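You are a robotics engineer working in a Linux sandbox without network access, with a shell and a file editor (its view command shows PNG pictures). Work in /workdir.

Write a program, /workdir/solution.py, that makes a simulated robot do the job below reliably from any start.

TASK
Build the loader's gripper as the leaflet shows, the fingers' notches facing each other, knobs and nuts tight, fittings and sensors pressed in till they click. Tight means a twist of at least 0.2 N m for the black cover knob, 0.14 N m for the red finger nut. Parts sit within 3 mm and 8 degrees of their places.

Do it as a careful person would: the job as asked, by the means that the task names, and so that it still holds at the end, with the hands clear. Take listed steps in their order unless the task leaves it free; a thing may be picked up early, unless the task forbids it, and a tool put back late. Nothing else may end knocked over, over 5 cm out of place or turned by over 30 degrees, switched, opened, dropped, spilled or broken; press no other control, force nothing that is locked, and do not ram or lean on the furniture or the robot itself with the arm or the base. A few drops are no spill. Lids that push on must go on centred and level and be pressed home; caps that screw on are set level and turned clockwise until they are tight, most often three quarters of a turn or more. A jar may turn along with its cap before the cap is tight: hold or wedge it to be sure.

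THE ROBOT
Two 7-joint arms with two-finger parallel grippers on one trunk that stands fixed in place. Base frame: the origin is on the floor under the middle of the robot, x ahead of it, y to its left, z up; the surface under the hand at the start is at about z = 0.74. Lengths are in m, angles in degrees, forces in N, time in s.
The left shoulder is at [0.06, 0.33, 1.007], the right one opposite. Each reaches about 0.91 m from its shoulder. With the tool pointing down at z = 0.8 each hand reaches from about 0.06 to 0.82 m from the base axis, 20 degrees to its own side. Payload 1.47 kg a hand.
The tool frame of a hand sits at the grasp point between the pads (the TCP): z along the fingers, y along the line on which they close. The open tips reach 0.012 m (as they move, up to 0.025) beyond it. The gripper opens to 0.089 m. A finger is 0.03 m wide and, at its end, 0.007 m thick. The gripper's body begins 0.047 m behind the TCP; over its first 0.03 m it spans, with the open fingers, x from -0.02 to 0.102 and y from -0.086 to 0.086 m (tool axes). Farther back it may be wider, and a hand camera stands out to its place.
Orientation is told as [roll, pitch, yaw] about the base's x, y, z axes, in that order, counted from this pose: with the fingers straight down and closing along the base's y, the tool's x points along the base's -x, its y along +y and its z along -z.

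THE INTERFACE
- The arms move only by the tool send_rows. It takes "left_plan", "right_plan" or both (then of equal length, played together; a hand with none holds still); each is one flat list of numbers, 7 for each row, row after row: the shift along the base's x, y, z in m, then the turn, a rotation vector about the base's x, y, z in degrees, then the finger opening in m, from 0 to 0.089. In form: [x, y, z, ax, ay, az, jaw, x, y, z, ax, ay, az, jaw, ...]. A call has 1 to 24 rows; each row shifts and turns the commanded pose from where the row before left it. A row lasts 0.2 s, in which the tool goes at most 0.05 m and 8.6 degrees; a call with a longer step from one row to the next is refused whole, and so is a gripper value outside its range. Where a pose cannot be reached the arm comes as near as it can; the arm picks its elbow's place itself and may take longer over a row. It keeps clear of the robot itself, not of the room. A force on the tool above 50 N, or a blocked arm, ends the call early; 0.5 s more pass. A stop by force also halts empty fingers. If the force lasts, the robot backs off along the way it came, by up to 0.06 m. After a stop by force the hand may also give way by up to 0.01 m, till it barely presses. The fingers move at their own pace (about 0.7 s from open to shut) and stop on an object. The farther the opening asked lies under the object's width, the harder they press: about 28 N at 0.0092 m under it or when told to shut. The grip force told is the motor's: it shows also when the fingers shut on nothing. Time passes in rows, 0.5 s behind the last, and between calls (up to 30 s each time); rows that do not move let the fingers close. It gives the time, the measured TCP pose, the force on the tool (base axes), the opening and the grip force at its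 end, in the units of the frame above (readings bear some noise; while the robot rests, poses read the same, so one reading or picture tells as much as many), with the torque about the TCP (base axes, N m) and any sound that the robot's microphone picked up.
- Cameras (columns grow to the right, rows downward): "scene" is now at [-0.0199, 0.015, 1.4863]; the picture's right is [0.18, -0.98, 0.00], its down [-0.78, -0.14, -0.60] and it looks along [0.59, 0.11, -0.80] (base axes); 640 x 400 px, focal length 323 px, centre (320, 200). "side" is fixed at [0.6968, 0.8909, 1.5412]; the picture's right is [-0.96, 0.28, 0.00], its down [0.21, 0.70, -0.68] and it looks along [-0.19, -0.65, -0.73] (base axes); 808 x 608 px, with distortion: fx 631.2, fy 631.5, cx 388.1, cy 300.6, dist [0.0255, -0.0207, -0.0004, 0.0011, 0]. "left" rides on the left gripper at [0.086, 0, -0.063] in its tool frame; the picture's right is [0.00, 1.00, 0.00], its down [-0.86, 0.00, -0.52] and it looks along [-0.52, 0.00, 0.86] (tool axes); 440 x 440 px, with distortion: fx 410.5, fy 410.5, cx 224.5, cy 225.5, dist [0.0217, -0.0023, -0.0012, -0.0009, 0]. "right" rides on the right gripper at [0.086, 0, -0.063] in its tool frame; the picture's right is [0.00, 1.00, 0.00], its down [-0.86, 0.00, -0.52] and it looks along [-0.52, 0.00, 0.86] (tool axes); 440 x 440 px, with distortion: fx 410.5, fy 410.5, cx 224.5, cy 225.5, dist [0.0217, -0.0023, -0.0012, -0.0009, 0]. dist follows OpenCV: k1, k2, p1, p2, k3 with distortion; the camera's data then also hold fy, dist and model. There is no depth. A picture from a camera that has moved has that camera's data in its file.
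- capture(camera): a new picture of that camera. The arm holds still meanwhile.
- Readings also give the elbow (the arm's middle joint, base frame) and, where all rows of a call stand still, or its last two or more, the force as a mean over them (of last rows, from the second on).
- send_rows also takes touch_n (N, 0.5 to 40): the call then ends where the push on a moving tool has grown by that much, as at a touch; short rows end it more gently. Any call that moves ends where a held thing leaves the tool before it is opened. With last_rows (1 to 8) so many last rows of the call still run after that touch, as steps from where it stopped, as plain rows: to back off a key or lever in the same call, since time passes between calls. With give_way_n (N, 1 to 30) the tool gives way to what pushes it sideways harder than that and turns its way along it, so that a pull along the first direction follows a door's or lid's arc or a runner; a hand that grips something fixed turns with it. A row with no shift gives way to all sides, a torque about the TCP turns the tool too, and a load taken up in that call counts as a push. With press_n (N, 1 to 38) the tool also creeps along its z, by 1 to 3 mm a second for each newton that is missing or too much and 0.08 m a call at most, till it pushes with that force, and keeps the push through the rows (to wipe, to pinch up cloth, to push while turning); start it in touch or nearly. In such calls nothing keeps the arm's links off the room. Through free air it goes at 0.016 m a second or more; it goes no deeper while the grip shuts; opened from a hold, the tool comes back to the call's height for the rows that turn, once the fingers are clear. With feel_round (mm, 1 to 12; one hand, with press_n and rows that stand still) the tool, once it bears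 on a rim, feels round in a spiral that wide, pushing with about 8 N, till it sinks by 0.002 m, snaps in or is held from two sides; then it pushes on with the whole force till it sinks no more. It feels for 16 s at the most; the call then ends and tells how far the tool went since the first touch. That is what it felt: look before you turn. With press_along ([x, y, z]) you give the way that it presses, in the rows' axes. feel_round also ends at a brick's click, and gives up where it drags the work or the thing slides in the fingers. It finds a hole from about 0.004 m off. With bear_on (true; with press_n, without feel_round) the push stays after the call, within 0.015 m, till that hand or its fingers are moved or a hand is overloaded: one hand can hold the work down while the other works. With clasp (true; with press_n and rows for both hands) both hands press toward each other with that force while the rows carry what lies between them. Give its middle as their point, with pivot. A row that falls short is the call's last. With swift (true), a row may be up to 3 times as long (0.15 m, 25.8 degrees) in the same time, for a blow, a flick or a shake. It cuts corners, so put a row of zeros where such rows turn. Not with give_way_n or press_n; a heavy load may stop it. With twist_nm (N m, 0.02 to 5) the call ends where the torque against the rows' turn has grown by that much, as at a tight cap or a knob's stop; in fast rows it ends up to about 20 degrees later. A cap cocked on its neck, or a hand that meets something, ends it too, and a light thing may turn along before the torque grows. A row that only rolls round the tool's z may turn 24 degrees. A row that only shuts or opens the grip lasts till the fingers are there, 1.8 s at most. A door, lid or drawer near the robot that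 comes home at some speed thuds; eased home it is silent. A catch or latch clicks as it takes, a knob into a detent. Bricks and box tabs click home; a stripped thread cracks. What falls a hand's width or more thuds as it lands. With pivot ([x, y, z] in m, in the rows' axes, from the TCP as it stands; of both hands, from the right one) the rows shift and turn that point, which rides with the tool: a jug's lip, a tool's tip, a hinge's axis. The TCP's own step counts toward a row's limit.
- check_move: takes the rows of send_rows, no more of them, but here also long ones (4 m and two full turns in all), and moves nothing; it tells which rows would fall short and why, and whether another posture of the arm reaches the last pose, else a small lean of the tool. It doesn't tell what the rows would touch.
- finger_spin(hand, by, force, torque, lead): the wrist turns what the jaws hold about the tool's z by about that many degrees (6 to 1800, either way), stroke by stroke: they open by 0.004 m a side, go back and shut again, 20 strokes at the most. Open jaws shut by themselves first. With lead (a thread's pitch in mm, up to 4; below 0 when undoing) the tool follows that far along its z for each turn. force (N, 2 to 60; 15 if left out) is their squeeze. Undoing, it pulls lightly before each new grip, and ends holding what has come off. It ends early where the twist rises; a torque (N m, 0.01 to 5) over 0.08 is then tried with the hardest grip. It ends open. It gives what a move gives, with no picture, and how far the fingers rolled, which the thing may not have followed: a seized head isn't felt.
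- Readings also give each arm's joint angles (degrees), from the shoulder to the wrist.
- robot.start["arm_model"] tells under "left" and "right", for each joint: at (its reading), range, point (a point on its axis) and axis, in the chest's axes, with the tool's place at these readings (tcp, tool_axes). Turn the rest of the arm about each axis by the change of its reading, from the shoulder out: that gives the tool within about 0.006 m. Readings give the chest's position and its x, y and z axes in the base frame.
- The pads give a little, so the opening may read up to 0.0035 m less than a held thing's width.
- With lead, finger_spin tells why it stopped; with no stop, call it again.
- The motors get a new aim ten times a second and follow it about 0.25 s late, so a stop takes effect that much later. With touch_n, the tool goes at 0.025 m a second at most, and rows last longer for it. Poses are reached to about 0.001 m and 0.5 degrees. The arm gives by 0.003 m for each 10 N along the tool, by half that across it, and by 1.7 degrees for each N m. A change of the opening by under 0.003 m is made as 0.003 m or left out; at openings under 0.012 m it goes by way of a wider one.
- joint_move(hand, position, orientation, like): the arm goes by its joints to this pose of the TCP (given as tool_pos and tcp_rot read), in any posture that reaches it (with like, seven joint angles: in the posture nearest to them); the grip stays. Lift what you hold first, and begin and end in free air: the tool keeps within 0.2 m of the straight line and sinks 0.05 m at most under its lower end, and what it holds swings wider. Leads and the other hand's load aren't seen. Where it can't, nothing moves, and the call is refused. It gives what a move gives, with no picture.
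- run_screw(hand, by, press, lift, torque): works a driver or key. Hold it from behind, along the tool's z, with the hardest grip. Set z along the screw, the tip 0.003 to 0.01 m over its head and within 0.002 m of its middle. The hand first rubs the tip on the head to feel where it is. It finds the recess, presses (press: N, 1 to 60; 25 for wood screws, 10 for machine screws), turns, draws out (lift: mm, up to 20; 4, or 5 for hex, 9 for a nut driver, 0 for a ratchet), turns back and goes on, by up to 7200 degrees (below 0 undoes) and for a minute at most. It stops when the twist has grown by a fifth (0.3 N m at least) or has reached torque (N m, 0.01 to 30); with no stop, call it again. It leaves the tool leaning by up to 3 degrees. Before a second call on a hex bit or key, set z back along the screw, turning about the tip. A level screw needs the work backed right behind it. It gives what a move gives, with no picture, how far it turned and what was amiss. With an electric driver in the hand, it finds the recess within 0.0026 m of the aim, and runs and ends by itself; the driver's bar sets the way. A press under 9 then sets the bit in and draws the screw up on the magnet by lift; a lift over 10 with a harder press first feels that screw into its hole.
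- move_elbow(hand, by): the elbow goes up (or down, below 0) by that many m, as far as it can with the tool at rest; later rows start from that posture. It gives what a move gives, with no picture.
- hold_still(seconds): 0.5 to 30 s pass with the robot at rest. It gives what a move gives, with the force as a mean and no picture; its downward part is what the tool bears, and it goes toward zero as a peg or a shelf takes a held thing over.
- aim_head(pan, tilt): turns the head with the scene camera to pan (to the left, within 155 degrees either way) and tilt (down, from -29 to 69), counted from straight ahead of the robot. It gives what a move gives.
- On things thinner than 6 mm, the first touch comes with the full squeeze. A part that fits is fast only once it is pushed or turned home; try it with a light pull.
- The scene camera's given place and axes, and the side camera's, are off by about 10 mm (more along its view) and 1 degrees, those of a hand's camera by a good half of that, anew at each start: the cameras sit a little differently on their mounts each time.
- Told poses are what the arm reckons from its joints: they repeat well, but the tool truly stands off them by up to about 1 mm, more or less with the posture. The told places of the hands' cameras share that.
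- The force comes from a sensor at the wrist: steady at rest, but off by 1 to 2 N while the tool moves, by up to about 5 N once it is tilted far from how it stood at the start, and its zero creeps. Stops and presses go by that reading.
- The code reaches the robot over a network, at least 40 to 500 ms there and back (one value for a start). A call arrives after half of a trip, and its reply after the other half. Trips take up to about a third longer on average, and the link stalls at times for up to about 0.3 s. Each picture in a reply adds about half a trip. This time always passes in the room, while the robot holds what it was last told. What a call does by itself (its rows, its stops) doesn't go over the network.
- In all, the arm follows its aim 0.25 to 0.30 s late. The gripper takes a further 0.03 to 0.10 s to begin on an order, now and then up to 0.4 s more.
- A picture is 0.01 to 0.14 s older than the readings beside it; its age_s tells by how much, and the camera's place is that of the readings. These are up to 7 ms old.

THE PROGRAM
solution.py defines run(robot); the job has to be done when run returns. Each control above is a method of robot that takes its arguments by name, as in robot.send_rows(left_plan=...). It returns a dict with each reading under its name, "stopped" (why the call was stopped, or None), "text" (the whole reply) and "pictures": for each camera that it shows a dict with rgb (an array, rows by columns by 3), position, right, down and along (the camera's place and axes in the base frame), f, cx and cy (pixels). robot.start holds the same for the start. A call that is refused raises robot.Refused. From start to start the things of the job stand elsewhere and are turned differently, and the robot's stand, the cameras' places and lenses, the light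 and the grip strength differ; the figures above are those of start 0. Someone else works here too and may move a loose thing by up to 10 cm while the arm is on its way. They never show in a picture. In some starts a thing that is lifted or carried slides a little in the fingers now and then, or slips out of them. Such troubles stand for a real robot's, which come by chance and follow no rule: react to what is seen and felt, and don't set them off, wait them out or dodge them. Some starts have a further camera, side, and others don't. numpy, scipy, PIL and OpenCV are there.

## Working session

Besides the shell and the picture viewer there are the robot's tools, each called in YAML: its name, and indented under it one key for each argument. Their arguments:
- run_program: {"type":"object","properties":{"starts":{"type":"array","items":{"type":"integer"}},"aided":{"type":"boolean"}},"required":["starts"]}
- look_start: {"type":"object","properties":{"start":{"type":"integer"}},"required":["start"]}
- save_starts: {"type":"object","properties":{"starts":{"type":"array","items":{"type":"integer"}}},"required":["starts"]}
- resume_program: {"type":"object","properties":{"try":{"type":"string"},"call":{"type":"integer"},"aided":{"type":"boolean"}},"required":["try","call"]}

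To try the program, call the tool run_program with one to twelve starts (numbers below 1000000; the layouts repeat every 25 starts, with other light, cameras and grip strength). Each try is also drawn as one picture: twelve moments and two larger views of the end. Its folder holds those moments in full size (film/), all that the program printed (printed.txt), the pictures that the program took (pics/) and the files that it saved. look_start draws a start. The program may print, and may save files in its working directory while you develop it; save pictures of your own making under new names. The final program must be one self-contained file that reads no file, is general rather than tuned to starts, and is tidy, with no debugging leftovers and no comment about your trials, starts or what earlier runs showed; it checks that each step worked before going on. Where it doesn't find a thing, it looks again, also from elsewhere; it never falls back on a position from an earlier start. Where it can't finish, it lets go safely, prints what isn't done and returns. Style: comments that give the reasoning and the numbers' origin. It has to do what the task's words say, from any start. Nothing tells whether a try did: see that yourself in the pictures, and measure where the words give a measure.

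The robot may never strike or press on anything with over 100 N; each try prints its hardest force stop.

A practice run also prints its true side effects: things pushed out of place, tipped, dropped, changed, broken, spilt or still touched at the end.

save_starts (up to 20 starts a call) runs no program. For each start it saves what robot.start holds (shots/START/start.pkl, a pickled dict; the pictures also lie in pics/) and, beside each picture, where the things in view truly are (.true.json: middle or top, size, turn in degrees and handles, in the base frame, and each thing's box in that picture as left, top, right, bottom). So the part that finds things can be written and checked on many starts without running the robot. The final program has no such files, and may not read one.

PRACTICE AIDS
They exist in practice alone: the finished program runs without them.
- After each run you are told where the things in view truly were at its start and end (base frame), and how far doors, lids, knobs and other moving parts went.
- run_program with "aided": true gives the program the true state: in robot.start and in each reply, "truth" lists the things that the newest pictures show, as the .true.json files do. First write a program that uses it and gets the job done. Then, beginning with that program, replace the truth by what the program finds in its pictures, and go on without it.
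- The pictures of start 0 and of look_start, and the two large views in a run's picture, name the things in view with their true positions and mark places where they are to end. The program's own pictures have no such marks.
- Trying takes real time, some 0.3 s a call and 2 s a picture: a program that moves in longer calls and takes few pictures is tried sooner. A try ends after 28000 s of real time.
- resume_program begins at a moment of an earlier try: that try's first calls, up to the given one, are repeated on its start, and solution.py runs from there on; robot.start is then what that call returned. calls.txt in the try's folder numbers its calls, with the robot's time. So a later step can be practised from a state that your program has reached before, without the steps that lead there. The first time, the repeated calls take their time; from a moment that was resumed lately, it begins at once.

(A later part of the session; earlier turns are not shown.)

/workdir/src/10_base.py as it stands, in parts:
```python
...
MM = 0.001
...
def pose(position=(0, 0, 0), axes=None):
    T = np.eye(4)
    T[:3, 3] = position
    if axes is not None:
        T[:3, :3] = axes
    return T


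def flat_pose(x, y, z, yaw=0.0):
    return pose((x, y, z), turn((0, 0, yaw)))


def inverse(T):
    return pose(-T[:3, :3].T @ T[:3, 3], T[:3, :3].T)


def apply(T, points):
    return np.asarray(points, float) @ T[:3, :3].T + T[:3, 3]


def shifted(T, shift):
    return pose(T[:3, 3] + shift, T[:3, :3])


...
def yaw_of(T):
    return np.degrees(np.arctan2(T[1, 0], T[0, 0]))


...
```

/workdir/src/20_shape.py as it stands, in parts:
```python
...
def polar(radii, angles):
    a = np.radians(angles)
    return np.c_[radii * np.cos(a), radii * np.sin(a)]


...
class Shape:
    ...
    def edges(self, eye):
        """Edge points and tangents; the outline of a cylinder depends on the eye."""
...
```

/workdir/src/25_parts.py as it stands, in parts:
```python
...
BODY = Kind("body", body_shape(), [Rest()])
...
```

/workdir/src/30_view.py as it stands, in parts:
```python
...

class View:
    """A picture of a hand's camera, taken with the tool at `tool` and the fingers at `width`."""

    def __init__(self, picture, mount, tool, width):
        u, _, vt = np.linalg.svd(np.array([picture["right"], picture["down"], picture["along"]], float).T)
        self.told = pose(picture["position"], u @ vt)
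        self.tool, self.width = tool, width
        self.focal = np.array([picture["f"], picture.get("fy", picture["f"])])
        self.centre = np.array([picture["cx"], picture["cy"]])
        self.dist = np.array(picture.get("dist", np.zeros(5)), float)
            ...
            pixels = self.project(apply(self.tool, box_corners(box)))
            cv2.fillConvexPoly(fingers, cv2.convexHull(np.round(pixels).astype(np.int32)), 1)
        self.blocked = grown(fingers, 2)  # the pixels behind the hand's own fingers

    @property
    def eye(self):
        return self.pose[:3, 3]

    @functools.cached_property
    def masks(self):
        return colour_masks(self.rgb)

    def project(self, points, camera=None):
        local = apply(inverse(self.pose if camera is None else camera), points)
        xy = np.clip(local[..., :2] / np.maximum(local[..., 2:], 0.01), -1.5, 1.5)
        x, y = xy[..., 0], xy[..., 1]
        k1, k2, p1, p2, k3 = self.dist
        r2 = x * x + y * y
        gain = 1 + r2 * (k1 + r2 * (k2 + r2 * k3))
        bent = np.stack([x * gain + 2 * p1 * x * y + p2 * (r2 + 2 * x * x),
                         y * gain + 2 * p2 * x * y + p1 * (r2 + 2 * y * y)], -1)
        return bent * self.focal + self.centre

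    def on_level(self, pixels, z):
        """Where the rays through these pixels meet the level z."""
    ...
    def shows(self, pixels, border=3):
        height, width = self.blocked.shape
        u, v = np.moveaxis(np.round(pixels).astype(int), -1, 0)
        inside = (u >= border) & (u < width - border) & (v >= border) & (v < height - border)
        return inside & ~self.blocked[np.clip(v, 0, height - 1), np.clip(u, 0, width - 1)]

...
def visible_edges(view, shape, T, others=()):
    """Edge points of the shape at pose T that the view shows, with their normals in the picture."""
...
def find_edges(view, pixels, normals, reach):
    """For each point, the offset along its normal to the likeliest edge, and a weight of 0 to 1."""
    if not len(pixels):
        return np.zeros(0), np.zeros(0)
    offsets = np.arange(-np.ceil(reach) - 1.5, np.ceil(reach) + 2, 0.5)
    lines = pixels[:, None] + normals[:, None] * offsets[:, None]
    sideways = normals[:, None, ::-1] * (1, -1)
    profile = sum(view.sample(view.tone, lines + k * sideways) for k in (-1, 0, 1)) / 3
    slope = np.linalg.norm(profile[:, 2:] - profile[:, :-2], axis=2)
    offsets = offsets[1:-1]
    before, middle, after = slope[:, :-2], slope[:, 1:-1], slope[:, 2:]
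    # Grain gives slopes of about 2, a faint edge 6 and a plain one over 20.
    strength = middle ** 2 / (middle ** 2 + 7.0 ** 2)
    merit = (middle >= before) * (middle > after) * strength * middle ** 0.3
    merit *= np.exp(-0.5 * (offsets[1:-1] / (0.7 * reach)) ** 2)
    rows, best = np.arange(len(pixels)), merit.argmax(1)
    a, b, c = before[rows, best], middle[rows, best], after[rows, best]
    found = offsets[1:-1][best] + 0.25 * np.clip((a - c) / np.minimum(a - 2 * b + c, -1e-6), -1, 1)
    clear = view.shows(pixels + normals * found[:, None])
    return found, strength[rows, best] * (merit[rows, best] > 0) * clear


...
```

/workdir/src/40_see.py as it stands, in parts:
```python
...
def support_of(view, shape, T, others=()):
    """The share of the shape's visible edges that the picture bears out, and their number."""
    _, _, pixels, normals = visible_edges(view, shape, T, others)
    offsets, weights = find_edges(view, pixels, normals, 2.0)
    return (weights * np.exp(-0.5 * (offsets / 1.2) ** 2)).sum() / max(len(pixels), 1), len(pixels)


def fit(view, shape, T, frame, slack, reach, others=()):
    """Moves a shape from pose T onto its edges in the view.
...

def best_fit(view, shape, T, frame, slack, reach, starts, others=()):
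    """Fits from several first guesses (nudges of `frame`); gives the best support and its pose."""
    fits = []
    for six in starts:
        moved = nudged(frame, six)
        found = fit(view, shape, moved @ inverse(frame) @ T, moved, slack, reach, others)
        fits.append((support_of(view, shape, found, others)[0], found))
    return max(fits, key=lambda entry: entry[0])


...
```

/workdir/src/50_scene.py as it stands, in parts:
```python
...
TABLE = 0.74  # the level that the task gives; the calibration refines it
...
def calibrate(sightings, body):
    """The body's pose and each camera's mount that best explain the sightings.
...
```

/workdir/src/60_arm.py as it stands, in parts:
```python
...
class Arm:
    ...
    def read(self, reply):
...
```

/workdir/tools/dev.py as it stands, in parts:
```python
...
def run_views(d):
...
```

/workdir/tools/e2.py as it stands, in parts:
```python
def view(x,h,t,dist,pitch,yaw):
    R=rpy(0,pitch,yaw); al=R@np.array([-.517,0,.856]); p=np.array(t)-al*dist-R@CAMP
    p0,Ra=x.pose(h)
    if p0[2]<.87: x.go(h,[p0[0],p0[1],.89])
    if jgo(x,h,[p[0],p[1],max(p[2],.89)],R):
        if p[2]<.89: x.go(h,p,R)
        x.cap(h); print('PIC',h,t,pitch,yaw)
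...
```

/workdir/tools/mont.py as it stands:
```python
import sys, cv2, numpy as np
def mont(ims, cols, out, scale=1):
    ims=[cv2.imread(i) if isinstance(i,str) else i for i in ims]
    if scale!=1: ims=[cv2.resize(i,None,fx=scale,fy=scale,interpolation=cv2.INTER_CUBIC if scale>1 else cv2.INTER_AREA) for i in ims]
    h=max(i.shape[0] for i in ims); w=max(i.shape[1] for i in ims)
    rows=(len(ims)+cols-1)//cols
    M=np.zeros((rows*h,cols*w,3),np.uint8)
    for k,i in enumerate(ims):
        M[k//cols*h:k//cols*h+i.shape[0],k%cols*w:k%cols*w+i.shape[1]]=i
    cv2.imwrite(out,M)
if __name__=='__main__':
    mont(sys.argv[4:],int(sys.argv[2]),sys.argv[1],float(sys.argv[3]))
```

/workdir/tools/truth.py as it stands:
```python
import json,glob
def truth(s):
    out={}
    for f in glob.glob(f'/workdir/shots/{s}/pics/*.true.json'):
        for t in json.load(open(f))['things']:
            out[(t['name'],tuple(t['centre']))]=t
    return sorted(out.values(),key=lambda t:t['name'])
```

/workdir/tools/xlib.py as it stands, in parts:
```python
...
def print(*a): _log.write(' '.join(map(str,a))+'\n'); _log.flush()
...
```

```bash
cd /workdir && cat src/80_job.py; cat tools/build.py tools/dev.py
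```

```text
# --------------------------------------------------------------------------
# The job
# --------------------------------------------------------------------------

CAMERA_AT, CAMERA_LOOKS = np.array([0.086, 0, -0.063]), np.array([-0.517, 0, 0.856])  # in the tool frame
LOOKING_DOWN = 31  # the pitch at which a hand's camera looks straight down
THREAD_LEAD = {KNOB: 1.25 * MM, NUT: 1.0 * MM}  # M8 and M6


def eye_pose(target, distance, yaw, pitch=LOOKING_DOWN):
    """The tool pose whose camera looks at the target from that distance."""
    axes = tool_axes(yaw, pitch)
    return pose(np.array(target) - axes @ (CAMERA_AT + distance * CAMERA_LOOKS), axes)


class Load:
    """A part in the hand: its pose in the tool frame, and the opening that holds it."""

    def __init__(self, kind, local, width):
        self.kind, self.local, self.width = kind, local, width
        self.support = 1.0


class Job:
    def __init__(self, robot):
        self.robot = robot
        self.arms = [Arm(robot, hand) for hand in HANDS]
        self.scene = None
        self.steps = leaflet_steps()

    # ---- getting about

    def travel(self, arm, target, jaw=None):
        """Goes to the target by way of the postures between, as high as the map asks for."""
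        joints, reached = arm.kinematics.solve([target])
        if not reached[0]:
            raise Trouble("a pose is out of reach")
        distance, _ = apart(arm.aim, target)
        count = int(max(2, distance / 0.015, np.abs(joints[0] - arm.joints).max() / 4)) + 1
        shares = np.linspace(0, 1, count)
        path = arm.kinematics.forward(np.radians(arm.joints + np.outer(shares, joints[0] - arm.joints)))[0]
        for end, wanted, weights in ((0, arm.aim, 1 - shares), (-1, target, shares)):  # the model is a little off
            shift, twist = wanted[:3, 3] - path[end, :3, 3], turn_vector(wanted[:3, :3] @ path[end, :3, :3].T)
            path[:, :3, 3] += np.outer(weights, shift)
            path[:, :3, :3] = turn(np.outer(weights, twist)) @ path[:, :3, :3]
        if self.scene:
            path[:, 2, 3] = self.safe_levels(arm, path, jaw)
        if path[0, 2, 3] > arm.aim[2, 3] + 2 * MM:
            self.go(arm, [path[0]], shift=0.02)
        self.go(arm, path[1:], jaw, shift=0.03 if arm.load else ROW_SHIFT)
        if path[-1, 2, 3] > target[2, 3] + 0.1 * MM:
            self.go(arm, [target], shift=0.015)

    def safe_levels(self, arm, path, jaw):
        """Heights along a path: low for as long as may be, with one rise and one descent."""
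        heights = self.scene.heights()
        widths = sorted(round(w, 3) for w in (arm.jaw, arm.jaw if jaw is None else jaw))
        points = np.concatenate(hand_points(*([round(arm.width, 3)] * 2 if arm.load else widths)))[::2]
        if arm.load:
            points = np.r_[points, apply(arm.load.local, arm.load.kind.skin[::11])]
        needed = path[:, 2, 3] + 0.012 - heights.gaps(heights.wide, path, points)
        needed[[0, -1]] = np.maximum(needed, path[:, 2, 3])[[0, -1]]
        levels = np.minimum(np.maximum.accumulate(needed), np.maximum.accumulate(needed[::-1])[::-1])
        # The arm cuts corners, so it climbs and sinks no steeper than 45 degrees.
        run = np.cumsum(np.r_[0, np.maximum(np.linalg.norm(np.diff(path[:, :2, 3], axis=0), axis=1), 0.006)])
        return (levels - np.abs(run[:, None] - run)).max(1)

    @staticmethod
    def go(arm, path, jaw=None, shift=ROW_SHIFT):
        """Follows a path through free air in as few rows as their limits allow."""
        fine, last = [], arm.aim
        for T in path:
            fine += arm.line(last, T, shift / 4, ROW_TURN / 4)
            last = T
        rows = [arm.aim]
        for T, following in zip(fine, fine[1:]):
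            distance, angle = apart(rows[-1], following)
            if distance > shift or angle > ROW_TURN:
                rows.append(T)
        if arm.play(rows[1:] + [fine[-1]], jaw):
            raise Trouble(f"the {arm.hand} arm was stopped: {arm.reply['stopped']}")
        if apart(arm.tool, fine[-1])[0] > 8 * MM:
            arm.aim = arm.tool
            raise Trouble(f"the {arm.hand} arm fell short")

    @staticmethod
    def repose(arm):
        """The arm picks its own elbow, which drifts; this brings back the posture that the plans assume."""
        joints, reached = arm.kinematics.solve([arm.aim])
        if reached[0] and np.abs(joints[0] - arm.joints).max() > 20:
            arm.move_by_joints(arm.aim, joints[0])

    @staticmethod
    def parking(arm):
        return eye_pose((0.42, 0.5 * arm.side, TABLE), 0.42, 180)

    def park(self, arm):
        if apart(arm.aim, self.parking(arm))[0] > 0.02:
            self.travel(arm, self.parking(arm), WIDE_OPEN)
            self.repose(arm)

    def make_way(self, arm):
        for other in self.arms:
            if other is not arm:
                self.park(other)

    # ---- looking

    def unfold(self, arm):
        """From the start posture, with the elbow out, to the one with the elbow up."""
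        target = self.parking(arm)
        joints = arm.kinematics.solve([target])[0][0]
        if not arm.move_by_joints(target, joints):
            self.go(arm, [pose(target[:3, 3], arm.aim[:3, :3])])
            if not arm.move_by_joints(target, joints):
                self.travel(arm, target)
                self.repose(arm)

    def sweep(self, arm, shift=(0, 0), yaw=180):
        """Six views of this arm's half of the mat; from 0.42 m up each covers 0.45 m square."""
        self.make_way(arm)
        views = []
        for x, y in ((0.42, 0.5), (0.75, 0.5), (0.75, 0.28), (0.75, 0.06), (0.42, 0.06), (0.42, 0.28)):
            target = eye_pose((x + shift[0], (y + shift[1]) * arm.side, TABLE), 0.42, yaw)
            if apart(arm.aim, target)[0] > 0.01:
                self.travel(arm, target, WIDE_OPEN)
            views.append(arm.look())
        return views

    def sight_body(self, arm, body):
        """Views of the body from several sides, which also calibrate this hand's camera."""
        self.make_way(arm)
        middle = apply(body, BODY.middle)
        sightings = []
        for distance, turned, pitches in ((0.34, 0, (31,)), (0.25, 65, (5, 15, 25, 35)), (0.25, -65, (5, 15, 25, 35))):
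            options = [eye_pose(middle, distance, 180 + turned * share, pitch) for share in (1, 0.6) for pitch in pitches]
            self.travel(arm, options[(arm.kinematics.strain(options) + 0.3 * np.arange(len(options))).argmin()])
            view = arm.look()
            if sightings:
                starts = [(x, 0, 0, 0, 0, 0) for x in (0, -5, 5)]
                support, T = best_fit(view, BODY.shape, body, pose(middle), (10, 10, 10, 2, 2, 2), 5 * MM, starts)
            else:
                support, T = find_body(view)
            if support > 0.45:
                T = fit(view, BODY.shape, T, pose(middle), (10, 10, 10, 3, 3, 3), 2 * MM)
                sightings.append((arm.hand, view.told, inverse(view.pose) @ T))
                arm.mount = inverse(view.told) @ body @ inverse(T) @ view.pose
            log("sighting", arm.hand, support)  #DEV
        return sightings

    def survey(self):
        for arm in self.arms:
            self.unfold(arm)
        for shift in ((0, 0), (-0.06, -0.08)):
            views = {arm: self.sweep(arm, shift) for arm in self.arms}
            support, seen = max((find_body(view) for own in views.values() for view in own), key=lambda entry: entry[0])
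            if support > 0.45:
                break
        else:
            raise Trouble("the gripper's body was not found")
        body = flat_pose(*seen[:2, 3], TABLE, yaw_of(seen))
        sightings = [entry for arm in self.arms[::-1] for entry in self.sight_body(arm, body)]
        body, mounts = calibrate(sightings, body)
        self.scene = Scene(body)
        for arm in self.arms:
            arm.mount = mounts[arm.hand]
            for view in views[arm]:
                view.remount(arm.mount)
        self.take_stock([view for own in views.values() for view in own])

    def take_stock(self, views):
        self.scene.things = [thing for thing in self.scene.things if thing.fixed]
        for view in views:
            self.scene.notice(view, LOOSE_KINDS + (HOLDER,), newer=False)
        for view in views:
            self.scene.carve(view)
        log("stock", *[f"\n  {t.kind.name} {t.merit:.2f} {(t.middle * 1000).round()} {yaw_of(t.pose):.0f}" for t in sorted(self.scene.things, key=lambda t: t.kind.name)])  #DEV

    def look_over(self, arm, spot, least, near=None):
        """Looks down on a spot from at least that high, in a pose like `near`, and updates the scene."""
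        self.make_way(arm)
        heights, near = self.scene.heights(), arm.aim if near is None else near
        options, costs = [], []
        for extra, pitch, yaw in itertools.product((0, 0.05, 0.1, 0.18), (LOOKING_DOWN, 42), range(0, 360, 15)):
            options.append(eye_pose((*spot[:2], self.scene.level), least + extra, yaw, pitch))
            costs.append(extra * 20 + (pitch > LOOKING_DOWN) + apart(options[-1], near)[1] / 120)
        points = np.concatenate(hand_points(WIDE_OPEN, WIDE_OPEN))[::2]
        costs = np.where(heights.gaps(heights.wide, options, points) > 0.012, costs + arm.kinematics.strain(options), np.inf)
        if not np.isfinite(costs.min()):
            raise Trouble("there is no room to look from")
        self.travel(arm, options[costs.argmin()], WIDE_OPEN)
        self.repose(arm)
        view = arm.look()
        found = self.scene.notice(view)
        self.scene.carve(view)
        return found

    def locate(self, step):
        """A part for the step, freshly seen from near by, and the plan for it."""
        kind, place = step.kind, step.place(self.scene)
        for attempt in range(5):
            if not self.scene.loose(kind):
                shift = [(0, 0), (0.05, -0.08), (-0.05, 0.06)][attempt % 3]
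                self.take_stock([view for arm in self.arms for view in self.sweep(arm, shift)])
                continue
            side = np.sign((place[:3, 3] - self.scene.body.pose[:3, 3])[1])
            thing = max(self.scene.loose(kind), key=lambda thing: side * thing.middle[1] + min(thing.merit, 0.4) * 3)
            plan = plan_for(self.scene, self.arms, thing, step)
            for least in (0.2 + kind.radius, 0.4):
                found = self.look_over(plan.arm, thing.middle, least, thing.pose @ plan.grasp.taking)
                found = [other for other in found if other.kind is kind]
                if found:
                    thing = min(found, key=lambda other: np.linalg.norm(other.middle - thing.middle))
                    return thing, plan_for(self.scene, self.arms, thing, step)
            if thing in self.scene.things:
                self.scene.things.remove(thing)
        raise Trouble(f"no {kind.name} was found")

    def see_load(self, arm, view, slack):
        """Measures how the part lies in the fingers."""
        load = arm.load
        pads = arm.tool @ pose((0, 0, tip_reach(load.width) - 6 * MM))
        support, T = best_fit(view, load.kind.shape, arm.tool @ load.local, pads, slack, 2.5 * MM, [np.zeros(6)])
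        change = inverse(pads) @ T @ inverse(load.local) @ inverse(arm.tool) @ pads  #DEV
        log("    load", load.kind.name, support, change[:3, 3] * 1000, turn_vector(change[:3, :3]))  #DEV
        log_fit(view, load.kind, T)  #DEV
        return support, inverse(arm.tool) @ T

    # ---- handling

    def pick(self, thing, plan):
        arm, grasp, kind = plan.arm, plan.grasp, thing.kind
        self.make_way(arm)
        tool = thing.pose @ grasp.taking
        tips = apply(tool, hand_points(grasp.width, grasp.width)[0])[:, 2].min()
        gap = max(0.03, apply(thing.pose, kind.skin)[:, 2].max() + 0.012 - tips)
        self.travel(arm, raised(tool, gap), grasp.opening)
        view = arm.look()
        frame = pose(thing.middle)
        T = fit(view, kind.shape, thing.pose, frame, (3, 3, 0, 0, 0, 4 * (kind.rests[0].period > 0)), 3 * MM)
        support = support_of(view, kind.shape, T)[0]
        log("    pregrasp", kind.name, support, (T - thing.pose)[:3, 3] * 1000, yaw_of(T) - yaw_of(thing.pose))  #DEV
        log_fit(view, kind, T)  #DEV
        if support < 0.3 or apart(T, thing.pose)[0] > 5 * MM:
            raise Trouble(f"the {kind.name} is no longer where it was seen")
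        thing.pose, tool = T, T @ grasp.taking
        arm.move(arm.corrected(raised(tool, 0.012)), 0.01)
        if arm.move(arm.corrected(tool), 2 * MM, touch_n=5):
            if arm.tool[2, 3] > tool[2, 3] + 2 * MM:
                raise Trouble(f"a finger met something beside the {kind.name}")
            arm.rise(0.7 * MM)
        arm.set_jaw(grasp.width - 0.012)
        if not -5 * MM < arm.width - grasp.width < 2 * MM:
            arm.set_jaw(grasp.opening)
            raise Trouble(f"the fingers missed the {kind.name}")
        self.scene.things.remove(thing)
        if kind is COVER and thing.middle[2] > self.scene.level + 0.01:
            self.scene.things.append(Thing(TRESTLE, flat_pose(*thing.middle[:2], self.scene.level, yaw_of(T))))
            self.scene.things[-1].fixed = True
        arm.load = Load(kind, inverse(arm.tool) @ tool @ inverse(grasp.local), arm.width)
        arm.load.support, arm.load.local = self.see_load(arm, arm.look(), (1.5, 1.5, 0.5, 0.5, 0.5, 2))

    def let_go(self, arm):
        load, arm.load = arm.load, None
        arm.set_jaw(load.width + RELEASE + 1.5 * MM)
        thing = Thing(load.kind, arm.tool @ load.local)
        self.scene.things.append(thing)
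        return thing

    def set_down(self, arm, goal):
        tool = goal @ inverse(arm.load.local)
        self.travel(arm, raised(tool, 0.015))
        arm.move(raised(tool, -3 * MM), 1.5 * MM, touch_n=3)
        self.let_go(arm)

    def see_place(self, arm, view, step):
        """How the view shows the body and the step's parent; gives the error of the arm's own reckoning."""
        scene, body = self.scene, self.scene.body
        held = [(arm.load.kind.shape, arm.tool @ arm.load.local)] if arm.load else []
        frame = pose(step.place(scene)[:3, 3])
        seen = fit(view, BODY.shape, body.pose, frame, (1, 1, 0.7, 0.15, 0.15, 0.2), 2.5 * MM, scene.solids(body) + held)
        error = seen @ inverse(body.pose)
        log("    error", (apply(error, frame[:3, 3]) - frame[:3, 3]) * 1000, turn_vector(error[:3, :3]), support_of(view, BODY.shape, seen, scene.solids(body) + held))  #DEV
        log_fit(view, BODY, seen)  #DEV
        if step.parent:
            rack = step.parent.thing
            others = scene.solids(rack, error) + held
            T = fit(view, RACK.shape, error @ rack.pose, error @ rack.pose, (1.5, 0.7, 0, 0, 0, 0.5), 2 * MM, others)
            log("    rack", (inverse(error @ rack.pose) @ T)[:3, 3] * 1000, support_of(view, RACK.shape, T, others))  #DEV
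            log_fit(view, RACK, T)  #DEV
            rack.pose = inverse(error) @ T
        return error

    def lower_in(self, arm, step, tool):
        """Lowers the part from just over its mouth until it touches; gives the height left to go."""
        arm.move(arm.corrected(raised(tool, step.mouth + 2.5 * MM)), 6 * MM)
        arm.settle(raised(tool, step.mouth + 2.5 * MM))
        end = arm.corrected(tool)
        rows, height = [], step.mouth + 2.5 * MM
        while height > -2 * MM:
            # A stop takes 0.25 s to act, so the rows are short wherever a touch is likely.
            height -= 3 * MM if step.drop + 5.5 * MM < height < step.mouth - 2 * MM else 0.8 * MM
            rows.append(raised(end, height))
        arm.play(rows, touch_n=4)
        return arm.tool[2, 3] - tool[2, 3]

    def insert(self, arm, step, alike):
        kind = step.kind
        hover = (step.top + (0.022 if step.parent else 0.014)) * UP
        self.travel(arm, shifted(step.place(self.scene) @ alike @ inverse(arm.load.local), hover))
        for offset in ((0, 0), (0, 0), *polar(0.8 * MM, np.arange(0, 360, 90))):
            view = arm.look()
            _, arm.load.local = self.see_load(arm, view, (1.5, 0.5, 1.5, 0.7, 2, 1))
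            error = self.see_place(arm, view, step)
            tool = shifted(error @ step.place(self.scene) @ alike @ inverse(arm.load.local), (*offset, 0))
            arm.move(arm.corrected(raised(tool, step.top + 6 * MM)), 8 * MM)
            left = self.lower_in(arm, step, tool)
            log("    left", left * 1000)  #DEV
            if left < (step.mouth - 0.8 * MM if step.twist else step.drop + 1.5 * MM):
                return tool, error
            arm.move(shifted(tool, hover), 8 * MM)
        raise Trouble(f"the {kind.name} does not go in")

    def screw(self, arm, step, seated):
        lead, grip = THREAD_LEAD[step.kind], arm.load.width
        arm.load = None
        for stroke in range(14):
            room = 168 - arm.kinematics.sense * arm.joints[6]
            rows = []
            for k in range(1, int(room / 15) + 1):
                rows.append(nudged(arm.aim, (0, 0, lead / MM * 15 * k / 360, 0, 0, 15 * k)))
            if rows and arm.play(rows, grip - 0.004, twist_nm=0.1):
                break
            log("    height", (arm.tool[2, 3] - seated[2, 3]) * 1000)  #DEV
            arm.set_jaw(grip + 0.009)
            arm.play([nudged(arm.aim, (0, 0, 0, 0, 0, -22.5 * k)) for k in range(1, 15)])
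            arm.set_jaw(grip - 0.004)
        log("    height", (arm.tool[2, 3] - seated[2, 3]) * 1000)  #DEV
        arm.set_jaw(grip - 0.012)
        for k in range(12):
            arm.play([nudged(arm.aim, (0, 0, 0, 0, 0, 1.5 * k)) for k in range(1, 4)])
            if abs(arm.moment[2]) > 1.5 * step.twist:
                break
        arm.set_jaw(grip + 0.009)

    def press(self, arm, step, error):
        top = apply(error @ step.place(self.scene), (0, 0, step.kind.shape.bounds()[1, 2]))
        options = [pose(top - axes[:, 2] * tip_reach(0), axes) for axes in
                   [tool_axes(yaw_of(self.scene.body.pose) + yaw) for yaw in range(0, 360, 15)]]
        heights = self.scene.heights(without=step.thing)
        costs = heights.crowding(options, 0.0, 0.0) + arm.kinematics.strain(options)
        tool = options[costs.argmin()]
        self.travel(arm, raised(tool, 0.012), 0.0)
        arm.move(arm.corrected(tool), 1 * MM, touch_n=3)
        log("    height", (arm.tool[2, 3] - tool[2, 3]) * 1000)  #DEV
        for k in range(10):
            arm.move(raised(arm.aim, -2 * MM), 1 * MM)
            log("    height", (arm.tool[2, 3] - tool[2, 3]) * 1000)  #DEV
            if "click" in arm.reply["text"] or arm.force[2] > 33:
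                break
        arm.rise(0.03)

    def inspect(self, arm, step):
        """Looks at the part in its place."""
        thing = step.thing
        view = arm.look()
        error = self.see_place(arm, view, step)
        others = self.scene.solids(thing, error)
        T = fit(view, thing.kind.shape, error @ thing.pose, pose(thing.middle), (2, 2, 3, 2, 2, 5), 3 * MM, others)
        off = inverse(error @ thing.pose) @ T  #DEV
        log("    sits", step.name, support_of(view, thing.kind.shape, T, others), off[:3, 3] * 1000, turn_vector(off[:3, :3]))  #DEV
        log_fit(view, thing.kind, T)  #DEV
        if step.kind is RACK:
            seen = inverse(error) @ T
            thing.pose = flat_pose(*seen[:2, 3], thing.pose[2, 3], yaw_of(seen))

    def mount(self, step):
        for _ in range(3):
            thing, plan = self.locate(step)
            log("  plan", plan.arm.hand, plan.final, plan.cost, tilt_of(thing.pose @ plan.grasp.taking), plan.goal[:3, 3], plan.grasp.opening)  #DEV
            self.pick(thing, plan)
            if plan.final:
                break
            self.set_down(plan.arm, plan.goal)
        else:
            raise Trouble(f"the {step.kind.name} could not be brought within reach")
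        arm, alike = plan.arm, inverse(step.place(self.scene)) @ plan.goal
        tool, error = self.insert(arm, step, alike)
        if step.twist:
            self.screw(arm, step, tool)
            self.scene.things.append(Thing(step.kind, step.place(self.scene)))
            step.thing = self.scene.things[-1]
        else:
            step.thing = self.let_go(arm)
        step.thing.pose, step.thing.fixed = step.place(self.scene) @ alike, True
        arm.rise(0.045)
        if step.clicks:
            self.press(arm, step, error)
        self.inspect(arm, step)

    def recover(self):
        for arm in self.arms:
            if arm.load and arm.width < arm.load.width - 3 * MM:
                arm.load = None
            if arm.load:
                raise Trouble("a part is still in the hand")

    def build(self):
        if not dev_restore(self): self.survey()  #DEV
        self.survey()  #FINAL
        for step in self.steps:
            if step.thing: continue  #DEV
            dev_save(self, step)  #DEV
            for attempt in range(4):
                try:
                    self.mount(step)
                    break
                except Trouble as trouble:
                    log("TROUBLE", step.name, trouble)  #DEV
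                    self.recover()
            else:
                raise Trouble(f"the {step.name} could not be mounted")
        for arm in self.arms:
            self.park(arm)


def run(robot):
    job = Job(robot)
    try:
        job.build()
    except Trouble as trouble:
        print(trouble)
import glob,sys
# usage: build.py [--final] [--state file] [--stop n] [extra.py]
a=sys.argv[1:]; final='--final' in a
txt=''.join(open(f).read() for f in sorted(glob.glob('/workdir/src/*.py'))+[x for x in a if x.endswith('.py')])
if final: txt=''.join(l.replace('  #FINAL','') for l in txt.splitlines(True) if not l.rstrip().endswith('#DEV'))
else: txt=''.join(l for l in txt.splitlines(True) if not l.rstrip().endswith('#FINAL'))
if '--state' in a: txt+=f"DEV['state']={open(a[a.index('--state')+1],'rb').read()!r}\n"
if '--stop' in a: txt+=f"DEV['stop']={int(a[a.index('--stop')+1])}\n"
open('/workdir/solution.py','w').write(txt); compile(txt,'solution.py','exec'); print(len(txt.splitlines()),'lines')
import glob, json, sys, os, pickle, time
for _f in sorted(glob.glob('/workdir/src/*.py')): exec(compile(open(_f).read(),_f,'exec'),globals())
sys.path.insert(0,'/workdir/tools')
from mont import mont
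np.set_printoptions(precision=3,suppress=True,linewidth=200)
def loadpic(p):
    d=json.load(open(p[:-4]+'.json')); d['rgb']=cv2.imread(p)[:,:,::-1].copy(); return d
def draw(view,items,k=2,crop=None):
    im=cv2.resize(view.rgb[:,:,::-1],None,fx=k,fy=k,interpolation=cv2.INTER_CUBIC); al=[]
    for shape,T,*o in items:
        px=visible_edges(view,shape,T,*o)[2]; al.append(px)
        for u in px: cv2.circle(im,tuple(np.round(((u+.5)*k-.5)*8).astype(int)),6,(255,0,255),-1,cv2.LINE_AA,3)
    if crop:
        c=((np.concatenate(al).min(0)+np.concatenate(al).max(0))/2*k).astype(int)
        im=cv2.getRectSubPix(im,(crop,crop),(float(c[0]),float(c[1])))
    return im
def measure(views,make,dims,T,free=(0,1,5),fixed=(),mount=None,reaches=(8,6,4,3,2,1.5,1.5,1.5),intr=False,others=(),quiet=False):
    """joint fit of dims, pose and (optionally) the mount"""
    names=[k for k in dims if k not in fixed]; dims=dict(dims); counts=[]; oc=Shape.count
    def build(d,rec):
        it=iter(counts)
        if rec: counts.clear()
        def cnt(self,l):
            if rec: counts.append(oc(self,l)); return counts[-1]
            return next(it)
        Shape.count=cnt; s=make(type('D',(),d)); Shape.count=oc; return s
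    for reach in reaches:
        s0=build(dims,1); ds=[build({**dims,k:dims[k]+.01},0) for k in names]; Js=[];rs=[];ws=[]
        for v in views:
            if mount is not None: v.pose=v.told@mount
            seen,P,px,n=visible_edges(v,s0,T,others); off,w=find_edges(v,px,n,reach); eye=apply(inverse(T),v.eye); cols=[]
            for s in ds: cols.append(v.project(apply(T,s.edges(eye)[0][seen])))
            for i in free: cols.append(v.project(apply(nudged(T,np.eye(6)[i]*.01),P)))
            if mount is not None:
                for i in range(6): cols.append(v.project(apply(T,P),nudged(v.pose,np.eye(6)[i]*.01)))
                if intr: cols.append(px+(px-v.centre)*1e-4)
            Js.append(np.array([((c-px)*n).sum(1)*100 for c in cols]).T); rs.append(off); ws.append(w)
        J=np.concatenate(Js);r=np.concatenate(rs);w0=np.concatenate(ws); x=np.zeros(J.shape[1])
        for it in range(8):
            w=w0/(1+((r-J@x)/(reach*.3))**2); x=np.linalg.solve(J.T@(J*w[:,None])+.3*np.eye(len(x)),J.T@(w*r))
        for k,d in zip(names,x): dims[k]+=d
        six=np.zeros(6); six[list(free)]=x[len(names):len(names)+len(free)]; T=nudged(T,six)
        if mount is not None:
            mount=nudged(mount,x[len(names)+len(free):][:6])
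            if intr:
                for v in views: v.focal=v.focal*(1+x[-1]*.01)
    if not quiet:
        print({k:round(float(v),2) for k,v in dims.items()}); print('pose',T[:3,3]*1000,round(yaw_of(T),2),'rms',np.sqrt((w*(r-J@x)**2).sum()/w.sum()).round(2))
        if mount is not None: print('mount',mount[:3,3]*1000,turn_vector(mount[:3,:3]),views[0].focal)
    return dims,T,mount,build(dims,1)
def fingers_open(v):
    m=np.zeros((440,440),np.uint8); cv2.fillPoly(m,[np.array([[0,295],[45,295],[75,380],[60,440],[0,440]]),np.array([[440,295],[400,295],[368,380],[385,440],[440,440]])],1); v.blocked=m>0; return v
def run_views(d):
    out=[]; f=open(d+'/views.pkl','rb'); recs=[]
    while True:
        try: recs.append(pickle.load(f))
        except EOFError: break
    files=sorted([p for p in glob.glob(d+'/pics/*.png') if ('_left' in p or '_right' in p) and '/000_' not in p],key=lambda p:int(os.path.basename(p).split('_')[0]))
    for r,p in zip(recs,files[len(files)-len(recs):] if len(files)>len(recs) else files):
        v=View(loadpic(p),r['mount'],r['tool'],r['width']); v.rec=r; v.file=p; v.number=r['n']; out.append(v)
    return out
PAL=dict(mat=(0,90,0),grey=(128,128,128),light=(255,255,255),dark=(60,0,60),wood=(60,110,150),red=(0,0,255),orange=(0,128,255),brass=(0,255,255),blue=(255,80,0))
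def labels(m):
    im=np.zeros(m['mat'].shape+(3,),np.uint8)
    for k,c in PAL.items(): im[m[k]]=c
    return im
```

```bash
cd /workdir && ls runs/009_start4 runs/009_start4/pics | head -80; cut -c1-260 runs/009_start4/log.txt | grep -v seen | tail -70
```

```text
runs/009_start4:
calls.txt
film
film.png
log.txt
pics
printed.txt
solution.py
state0.z
views.pkl

runs/009_start4/pics:
000_left.json
000_left.png
000_right.json
000_right.png
000_scene.json
000_scene.png
000_side.json
000_side.png
004_left.json
004_left.png
006_left.json
006_left.png
009_left.json
009_left.png
011_left.json
011_left.png
014_left.json
014_left.png
016_left.json
016_left.png
020_right.json
020_right.png
022_right.json
022_right.png
024_right.json
024_right.png
027_right.json
027_right.png
029_right.json
029_right.png
031_right.json
031_right.png
034_right.json
034_right.png
037_right.json
037_right.png
039_right.json
039_right.png
043_left.json
043_left.png
046_left.json
046_left.png
049_left.json
049_left.png
055_right.json
055_right.png
    #18 t=26.7 r 8  [ 709.8 -500.1 1060.9] [0.1, 30.7, 179.8] e [ 0.1 -0.1 -0.8] F [ 0.2  0.1 -0.3] Mz 0 w 0.0888 [-19  17   2  92  11  42 -23]
    #19 pic right
    #20 t=28.6 r 5  [ 709.3 -280.7 1061.3] [0.2, 30.9, 179.9] e [-0.4 -0.7 -0.4] F [-0.1 -0.7 -0.3] Mz 0.05 w 0.0888 [ 1 12  5 99 -6 39  9]
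    #21 pic right
    #22 t=30.5 r 5  [ 709.9  -61.  1061.5] [0.1, 30.9, 180.0] e [ 0.2 -1.  -0.2] F [ 0.4 -0.1  0. ] Mz 0 w 0.0888 [ 21  25   6  80 -21  49  36]
    #23 pic right
    #24 t=33.2 r 8  [ 379.3  -60.  1061.1] [-0.2, 31.1, 180.0] e [-0.4 -0.  -0.6] F [0.1 0.1 0.2] Mz 0 w 0.0888 [ 33 -29  15 137 -20  51  57]
    #25 pic right
    #26 t=35.3 r 5  [ 379.6 -279.9 1060.9] [-0.3, 31.0, 179.9] e [-0.1  0.1 -0.8] F [-0.2  0.  -0.1] Mz 0.01 w 0.0888 [ 26 -58 -10 155 -22  54  27]
    #27 pic right
      body [952.2859 -13.6365 730.241 ] 1.308 0.3263 0.4106
      body [676.4766  -1.9862 741.5968] -0.5135 0.8473 0.7846
      body [914.6629  25.9994 746.9861] -178.4 0.3622 0.4384
      body [674.2487  10.889  740.945 ] 0.06844 0.8135 0.8073
    #28 t=58.8 r 10  [ 618.4   10.6 1012.8] [0.0, 31.2, 180.0] e [-0.4 -0.3 -0.5] F [-0.2  0.1 -0.2] Mz 0 w 0.0888 [ 32  17   4  97 -28  43  53]
    #29 pic right
      body [674.1269  10.2795 740.7003] 0.1249 0.998 0.8577
sighting right 0.8569
    #30 t=64.3 r 10  [660.5  14.1 928.6] [-0.1, 15.2, -115.1] e [ 0.1  0.8 -0. ] F [ 0.3 -0.1  0.1] Mz 0.02 w 0.0888 [ 12  39  22  75  -5  56 -34]
    #31 pic right
sighting right 0.3988
    #32 t=68.8 r 16  [671.6 -16.4 925.9] [-0.2, 5.1, 115.0] e [-0.3 -0.1  0.1] F [0.  0.1 0. ] Mz 0.01 w 0.0888 [32 51 -8 48  1 81 92]
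    #33 pic right
sighting right 0.4304
    #34 t=73.9 r 16  [ 380.4 -500.1 1061.2] [0.2, 31.1, -179.8] e [ 0.7 -0.1 -0.5] F [0.  0.1 0. ] Mz 0 w 0.0888 [ -8 -48 -23 149  -4  49 -27]
    #35 t=78.2 l 14  [ 618.5   11.6 1013.2] [-0.2, 31.0, 179.9] e [-0.3  0.7 -0.1] F [0.6 0.5 1.1] Mz -0.03 w 0.0888 [ -1  19  40  99 -42  47  59]
    #36 pic left
      body [676.671   -2.9699 741.0776] -0.5379 0.9874 0.8418
sighting left 0.8365
    #37 t=82.7 l 10  [671.6  38.2 925.8] [0.1, 5.0, -114.8] e [-0.3  0.2  0. ] F [0.1 0.3 0. ] Mz 0 w 0.0888 [ 14  50  26  54 -25  81 102]
    #38 pic left
sighting left 0.2999
    #39 t=88.0 l 17  [671.9 -16.4 926. ] [-0.1, 4.9, 115.2] e [ 0.  -0.1  0.2] F [0.1 0.2 0.1] Mz 0 w 0.0888 [  9  58  46  49 -36  81 -23]
    #40 pic left
sighting left 0.4158
calibration [ 0.15   -8.3712  0.     -0.3127 -3.5976  2.0123  1.0075 -0.0507 -0.2781 -0.2938  3.6011 -2.0113  0.6653 -0.2653  0.6301  0.3687] rms [0.0004 0.0004]
stock 
  body 1.00 [659.   3. 772.] -0 
  cover 0.65 [774. 294. 757.] 110 
  fitting 0.55 [ 855. -286.  748.] -146 
  fitting 0.58 [ 614. -190.  748.] 27 
  knob 0.49 [464. 216. 748.] -4 
  knob 0.49 [544. 308. 748.] 15 
  notched finger 0.90 [586. 185. 747.] -20 
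  notched finger 0.89 [506.  -3. 747.] -26 
  nut 0.81 [ 831. -455.  748.] 0 
  nut 0.83 [ 632. -254.  748.] 0 
  pinion 0.88 [833. -72. 754.] 0 
  rack 0.72 [631. 339. 768.] -32 
  rack 0.80 [479. 127. 768.] -5 
  riser 0.81 [ 699. -370.  746.] 37 
  riser 0.78 [ 614. -334.  746.] 23 
  sensor 0.52 [ 696. -167.  748.] 33 
  sensor 0.50 [ 907. -364.  748.] -133 
  wooden holder 0.60 [ 755. -276.  749.] 89
STEP pinion at #40 real 93
    #41 t=106.9 l 16  [ 379.5  499.  1061.7] [-0.1, 31.2, 180.0] e [-0.2 -1.  -0. ] F [0.9 0.7 0.5] Mz -0.04 w 0.0888 [-56 -45  14 147  37  59 -58]
    #42 t=108.3 l joints [-28. -44.  -7. 148.  15.  51. -42.] [ 379.7  499.8 1061.8] [-0.1, 31.0, 180.0] e [ 0.  -0.2  0.1] F [0.9 0.6 1.2] Mz -0.03 w 0.0888 [-28 -44  -7 148  15  50 -42]
    #43 t=113.4 r 17  [792.1 -72.6 863.2] [0.1, 30.9, -179.9] e [ 0.1 -0.7  0.1] F [-0.2 -0.1  0. ] Mz 0.01 w 0.0888 [ 35  52 -21  72   7  30  21]
    #44 pic right
  plan right True 6.322 30 [0.6744 0.0025 0.7762] 0.029
    #45 t=115.8 r 4  [791.7 -72.2 927.7] [0.1, 31.0, -179.9] e [-0.3 -0.3  0.4] F [-0.5  0.1 -0.1] Mz 0 w 0.0888 [ 36  48 -24  68   8  37  20]
    #46 t=119.4 r 19  [ 806.   -61.2 1023.6] [-26.2, -3.5, 107.2] e [-22.2  14.3 -29.8] F [ 0.  -0.1  0.1] Mz 0.01 w 0.0284 [ 23  64 -24  20  26  72  89] right hand out of reach, approached as far as the arm can: row 10 (row 10: the arm is stretched; short by 
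TROUBLE pinion the right arm fell short
    #47 t=121.3 r 9  [ 806.1  -63.8 1025.3] [-26.2, -2.3, 107.9] e [13.6 -2.6 28.6] F [ 0.  -0.1  0. ] Mz 0.01 w 0.0888 [ 23  61 -17  25  18  69  88] right hand out of reach, approached as far as the arm can: row 1 (row 1: the arm is stretched; short by 0.016 
TROUBLE pinion the right arm fell short
    #48 t=122.7 r 9  [ 805.9  -64.7 1026.2] [-26.2, -1.3, 109.0] e [13.4 -3.5 28.5] F [ 0.  -0.1  0. ] Mz 0.01 w 0.0888 [ 23  61 -17  24  17  70  87] right hand out of reach, approached as far as the arm can: row 1 (row 1: the arm is stretched; short by 0.01 m
TROUBLE pinion the right arm fell short
    #49 t=124.4 r 9  [ 805.7  -66.  1025.9] [-26.0, -0.3, 109.4] e [13.2 -4.8 22.9] F [ 0.4  0.4 -0.3] Mz 0 w 0.0888 [ 23  60 -14  25  13  69  87] right hand out of reach, approached as far as the arm can: row 1 (row 1: the arm is stretched; short by 0.011 
TROUBLE pinion the right arm fell short
```

View /workdir/start0/pics/000_side.png

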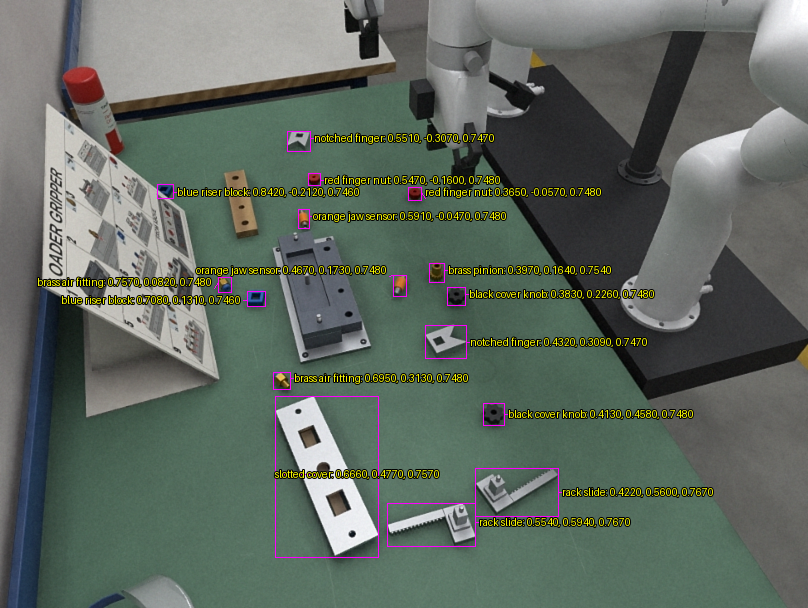

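```bash
cd /workdir && python3 - <<'EOF'
import re
p='src/30_view.py'; s=open(p).read()
s=s.replace('''    def project(self, points, camera=None):''','''    @functools.cached_property
    def contrast(self):
        """For each of eight directions, how plainly (up to 1) an edge that faces that way shows."""
        dy, dx = np.gradient(self.tone, axis=(0, 1))
        slopes = np.array([((dx * c + dy * s) ** 2).sum(2) for c, s in polar(1.0, np.arange(8) * 22.5)], np.float32)
        plain = (slopes - np.roll(slopes, 4, 0)) / (slopes + np.roll(slopes, 4, 0) + FAINT ** 2) * ~self.blocked
        return np.array([cv2.GaussianBlur(layer, (0, 0), 1.0) for layer in plain])

    def project(self, points, camera=None):''')
s=s.replace('''class View:
''','''FAINT = 7.0  # in tone per pixel: grain gives slopes of about 2, a faint edge 6, a plain one over 20


class View:
''')
s=s.replace('''    # Grain gives slopes of about 2, a faint edge 6 and a plain one over 20.
    strength = middle ** 2 / (middle ** 2 + 7.0 ** 2)''','''    strength = middle ** 2 / (middle ** 2 + FAINT ** 2)''')
open(p,'w').write(s)
p='src/40_see.py'; s=open(p).read()
s=s.replace('''def best_fit(view''','''def slides(view, shape, T, reach, others=(), count=3):
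    """The few shifts across the line of sight, up to `reach`, that lay most of a shape's edges on edges."""
    _, points, pixels, normals = visible_edges(view, shape, T, others)
    if not len(points):
        return []
    pixel = (apply(T, points.mean(0)) - view.eye) @ view.pose[:3, 2] / view.focal[0]
    n = int(np.ceil(reach / pixel))
    layers = np.pad(view.contrast, ((0, 0), (n, n), (n, n)))
    facing = np.round(np.degrees(np.arctan2(normals[:, 1], normals[:, 0])) / 22.5).astype(int) % 8
    score = sum(layers[k, v:v + 2 * n + 1, u:u + 2 * n + 1] for k, (u, v) in zip(facing, np.round(pixels).astype(int)))
    peaks = np.argwhere(score == ndimage.maximum_filter(score, 5))
    peaks = peaks[np.argsort(-score[tuple(peaks.T)])[:count]]
    return (peaks[:, ::-1] - n) * pixel @ view.pose[:3, :2].T


def best_fit(view''')
open(p,'w').write(s)
EOF
cat > /tmp/t1.py <<'EOF'
exec(open('/workdir/tools/dev.py').read())
vs=run_views('runs/009_start4')
body=flat_pose(.6742,.0109,TABLE,0.07); middle=apply(body,BODY.middle)
S=[]
for v in vs[12:18]:
    t=time.time(); out=[]
    for sh in slides(v,BODY.shape,body,0.02):
        T=fit(v,BODY.shape,shifted(body,sh),pose(middle),(10,10,10,2,2,2),3*MM); out.append((support_of(v,BODY.shape,T)[0],T))
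    print(v.number,[round(o[0],2) for o in out],time.time()-t)
    T=max(out,key=lambda o:o[0])[1]; T=fit(v,BODY.shape,T,pose(middle),(10,10,10,3,3,3),2*MM)
    S.append((v.rec['hand'],v.told,inverse(v.pose)@T))
b,m=calibrate(S,body); print(b[:3,3],yaw_of(b))
from truth import truth
print([x for x in truth(4).items() if 'body' in x[0]] if isinstance(truth(4),dict) else truth(4)[:3])
EOF
python3 /tmp/t1.py
```

```text
29 [np.float64(0.86), np.float64(0.48), np.float64(0.48)] 0.28528928756713867
31 [np.float64(0.79), np.float64(0.44), np.float64(0.4)] 0.2761542797088623
33 [np.float64(0.77), np.float64(0.77), np.float64(0.4)] 0.2638416290283203
36 [np.float64(0.84), np.float64(0.45), np.float64(0.46)] 0.27004480361938477
38 [np.float64(0.75), np.float64(0.43), np.float64(0.29)] 0.27486491203308105
40 [np.float64(0.77), np.float64(0.39), np.float64(0.35)] 0.24954843521118164
calibration [ -4.2844 -10.2282   0.0201   0.0272  -1.4049   6.8667   1.0466   0.0195  -0.3118  -0.6319   5.8589   2.3443   0.5949  -0.2639   0.6079   0.0405] rms [0.1455 0.13   0.177  0.1072 0.1493 0.1802]
[0.67  0.001 0.74 ] 0.09722512109857324
[{'name': 'black cover knob', 'centre': [0.459, 0.214, 0.748], 'size': [0.027, 0.027, 0.016], 'yaw': -54.0, 'tilt': 0, 'foot_top_z': [0.74, 0.756], 'box': [350, 150, 385, 183]}, {'name': 'black cover knob', 'centre': [0.539, 0.306, 0.748], 'size': [0.027, 0.027, 0.016], 'yaw': -81.0, 'tilt': 0, 'foot_top_z': [0.74, 0.756], 'box': [424, 223, 450, 252]}, {'name': 'blue riser block', 'centre': [0.695, -0.374, 0.746], 'size': [0.026, 0.026, 0.012], 'yaw': -53.0, 'tilt': 0, 'foot_top_z': [0.74, 0.752]}]
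```

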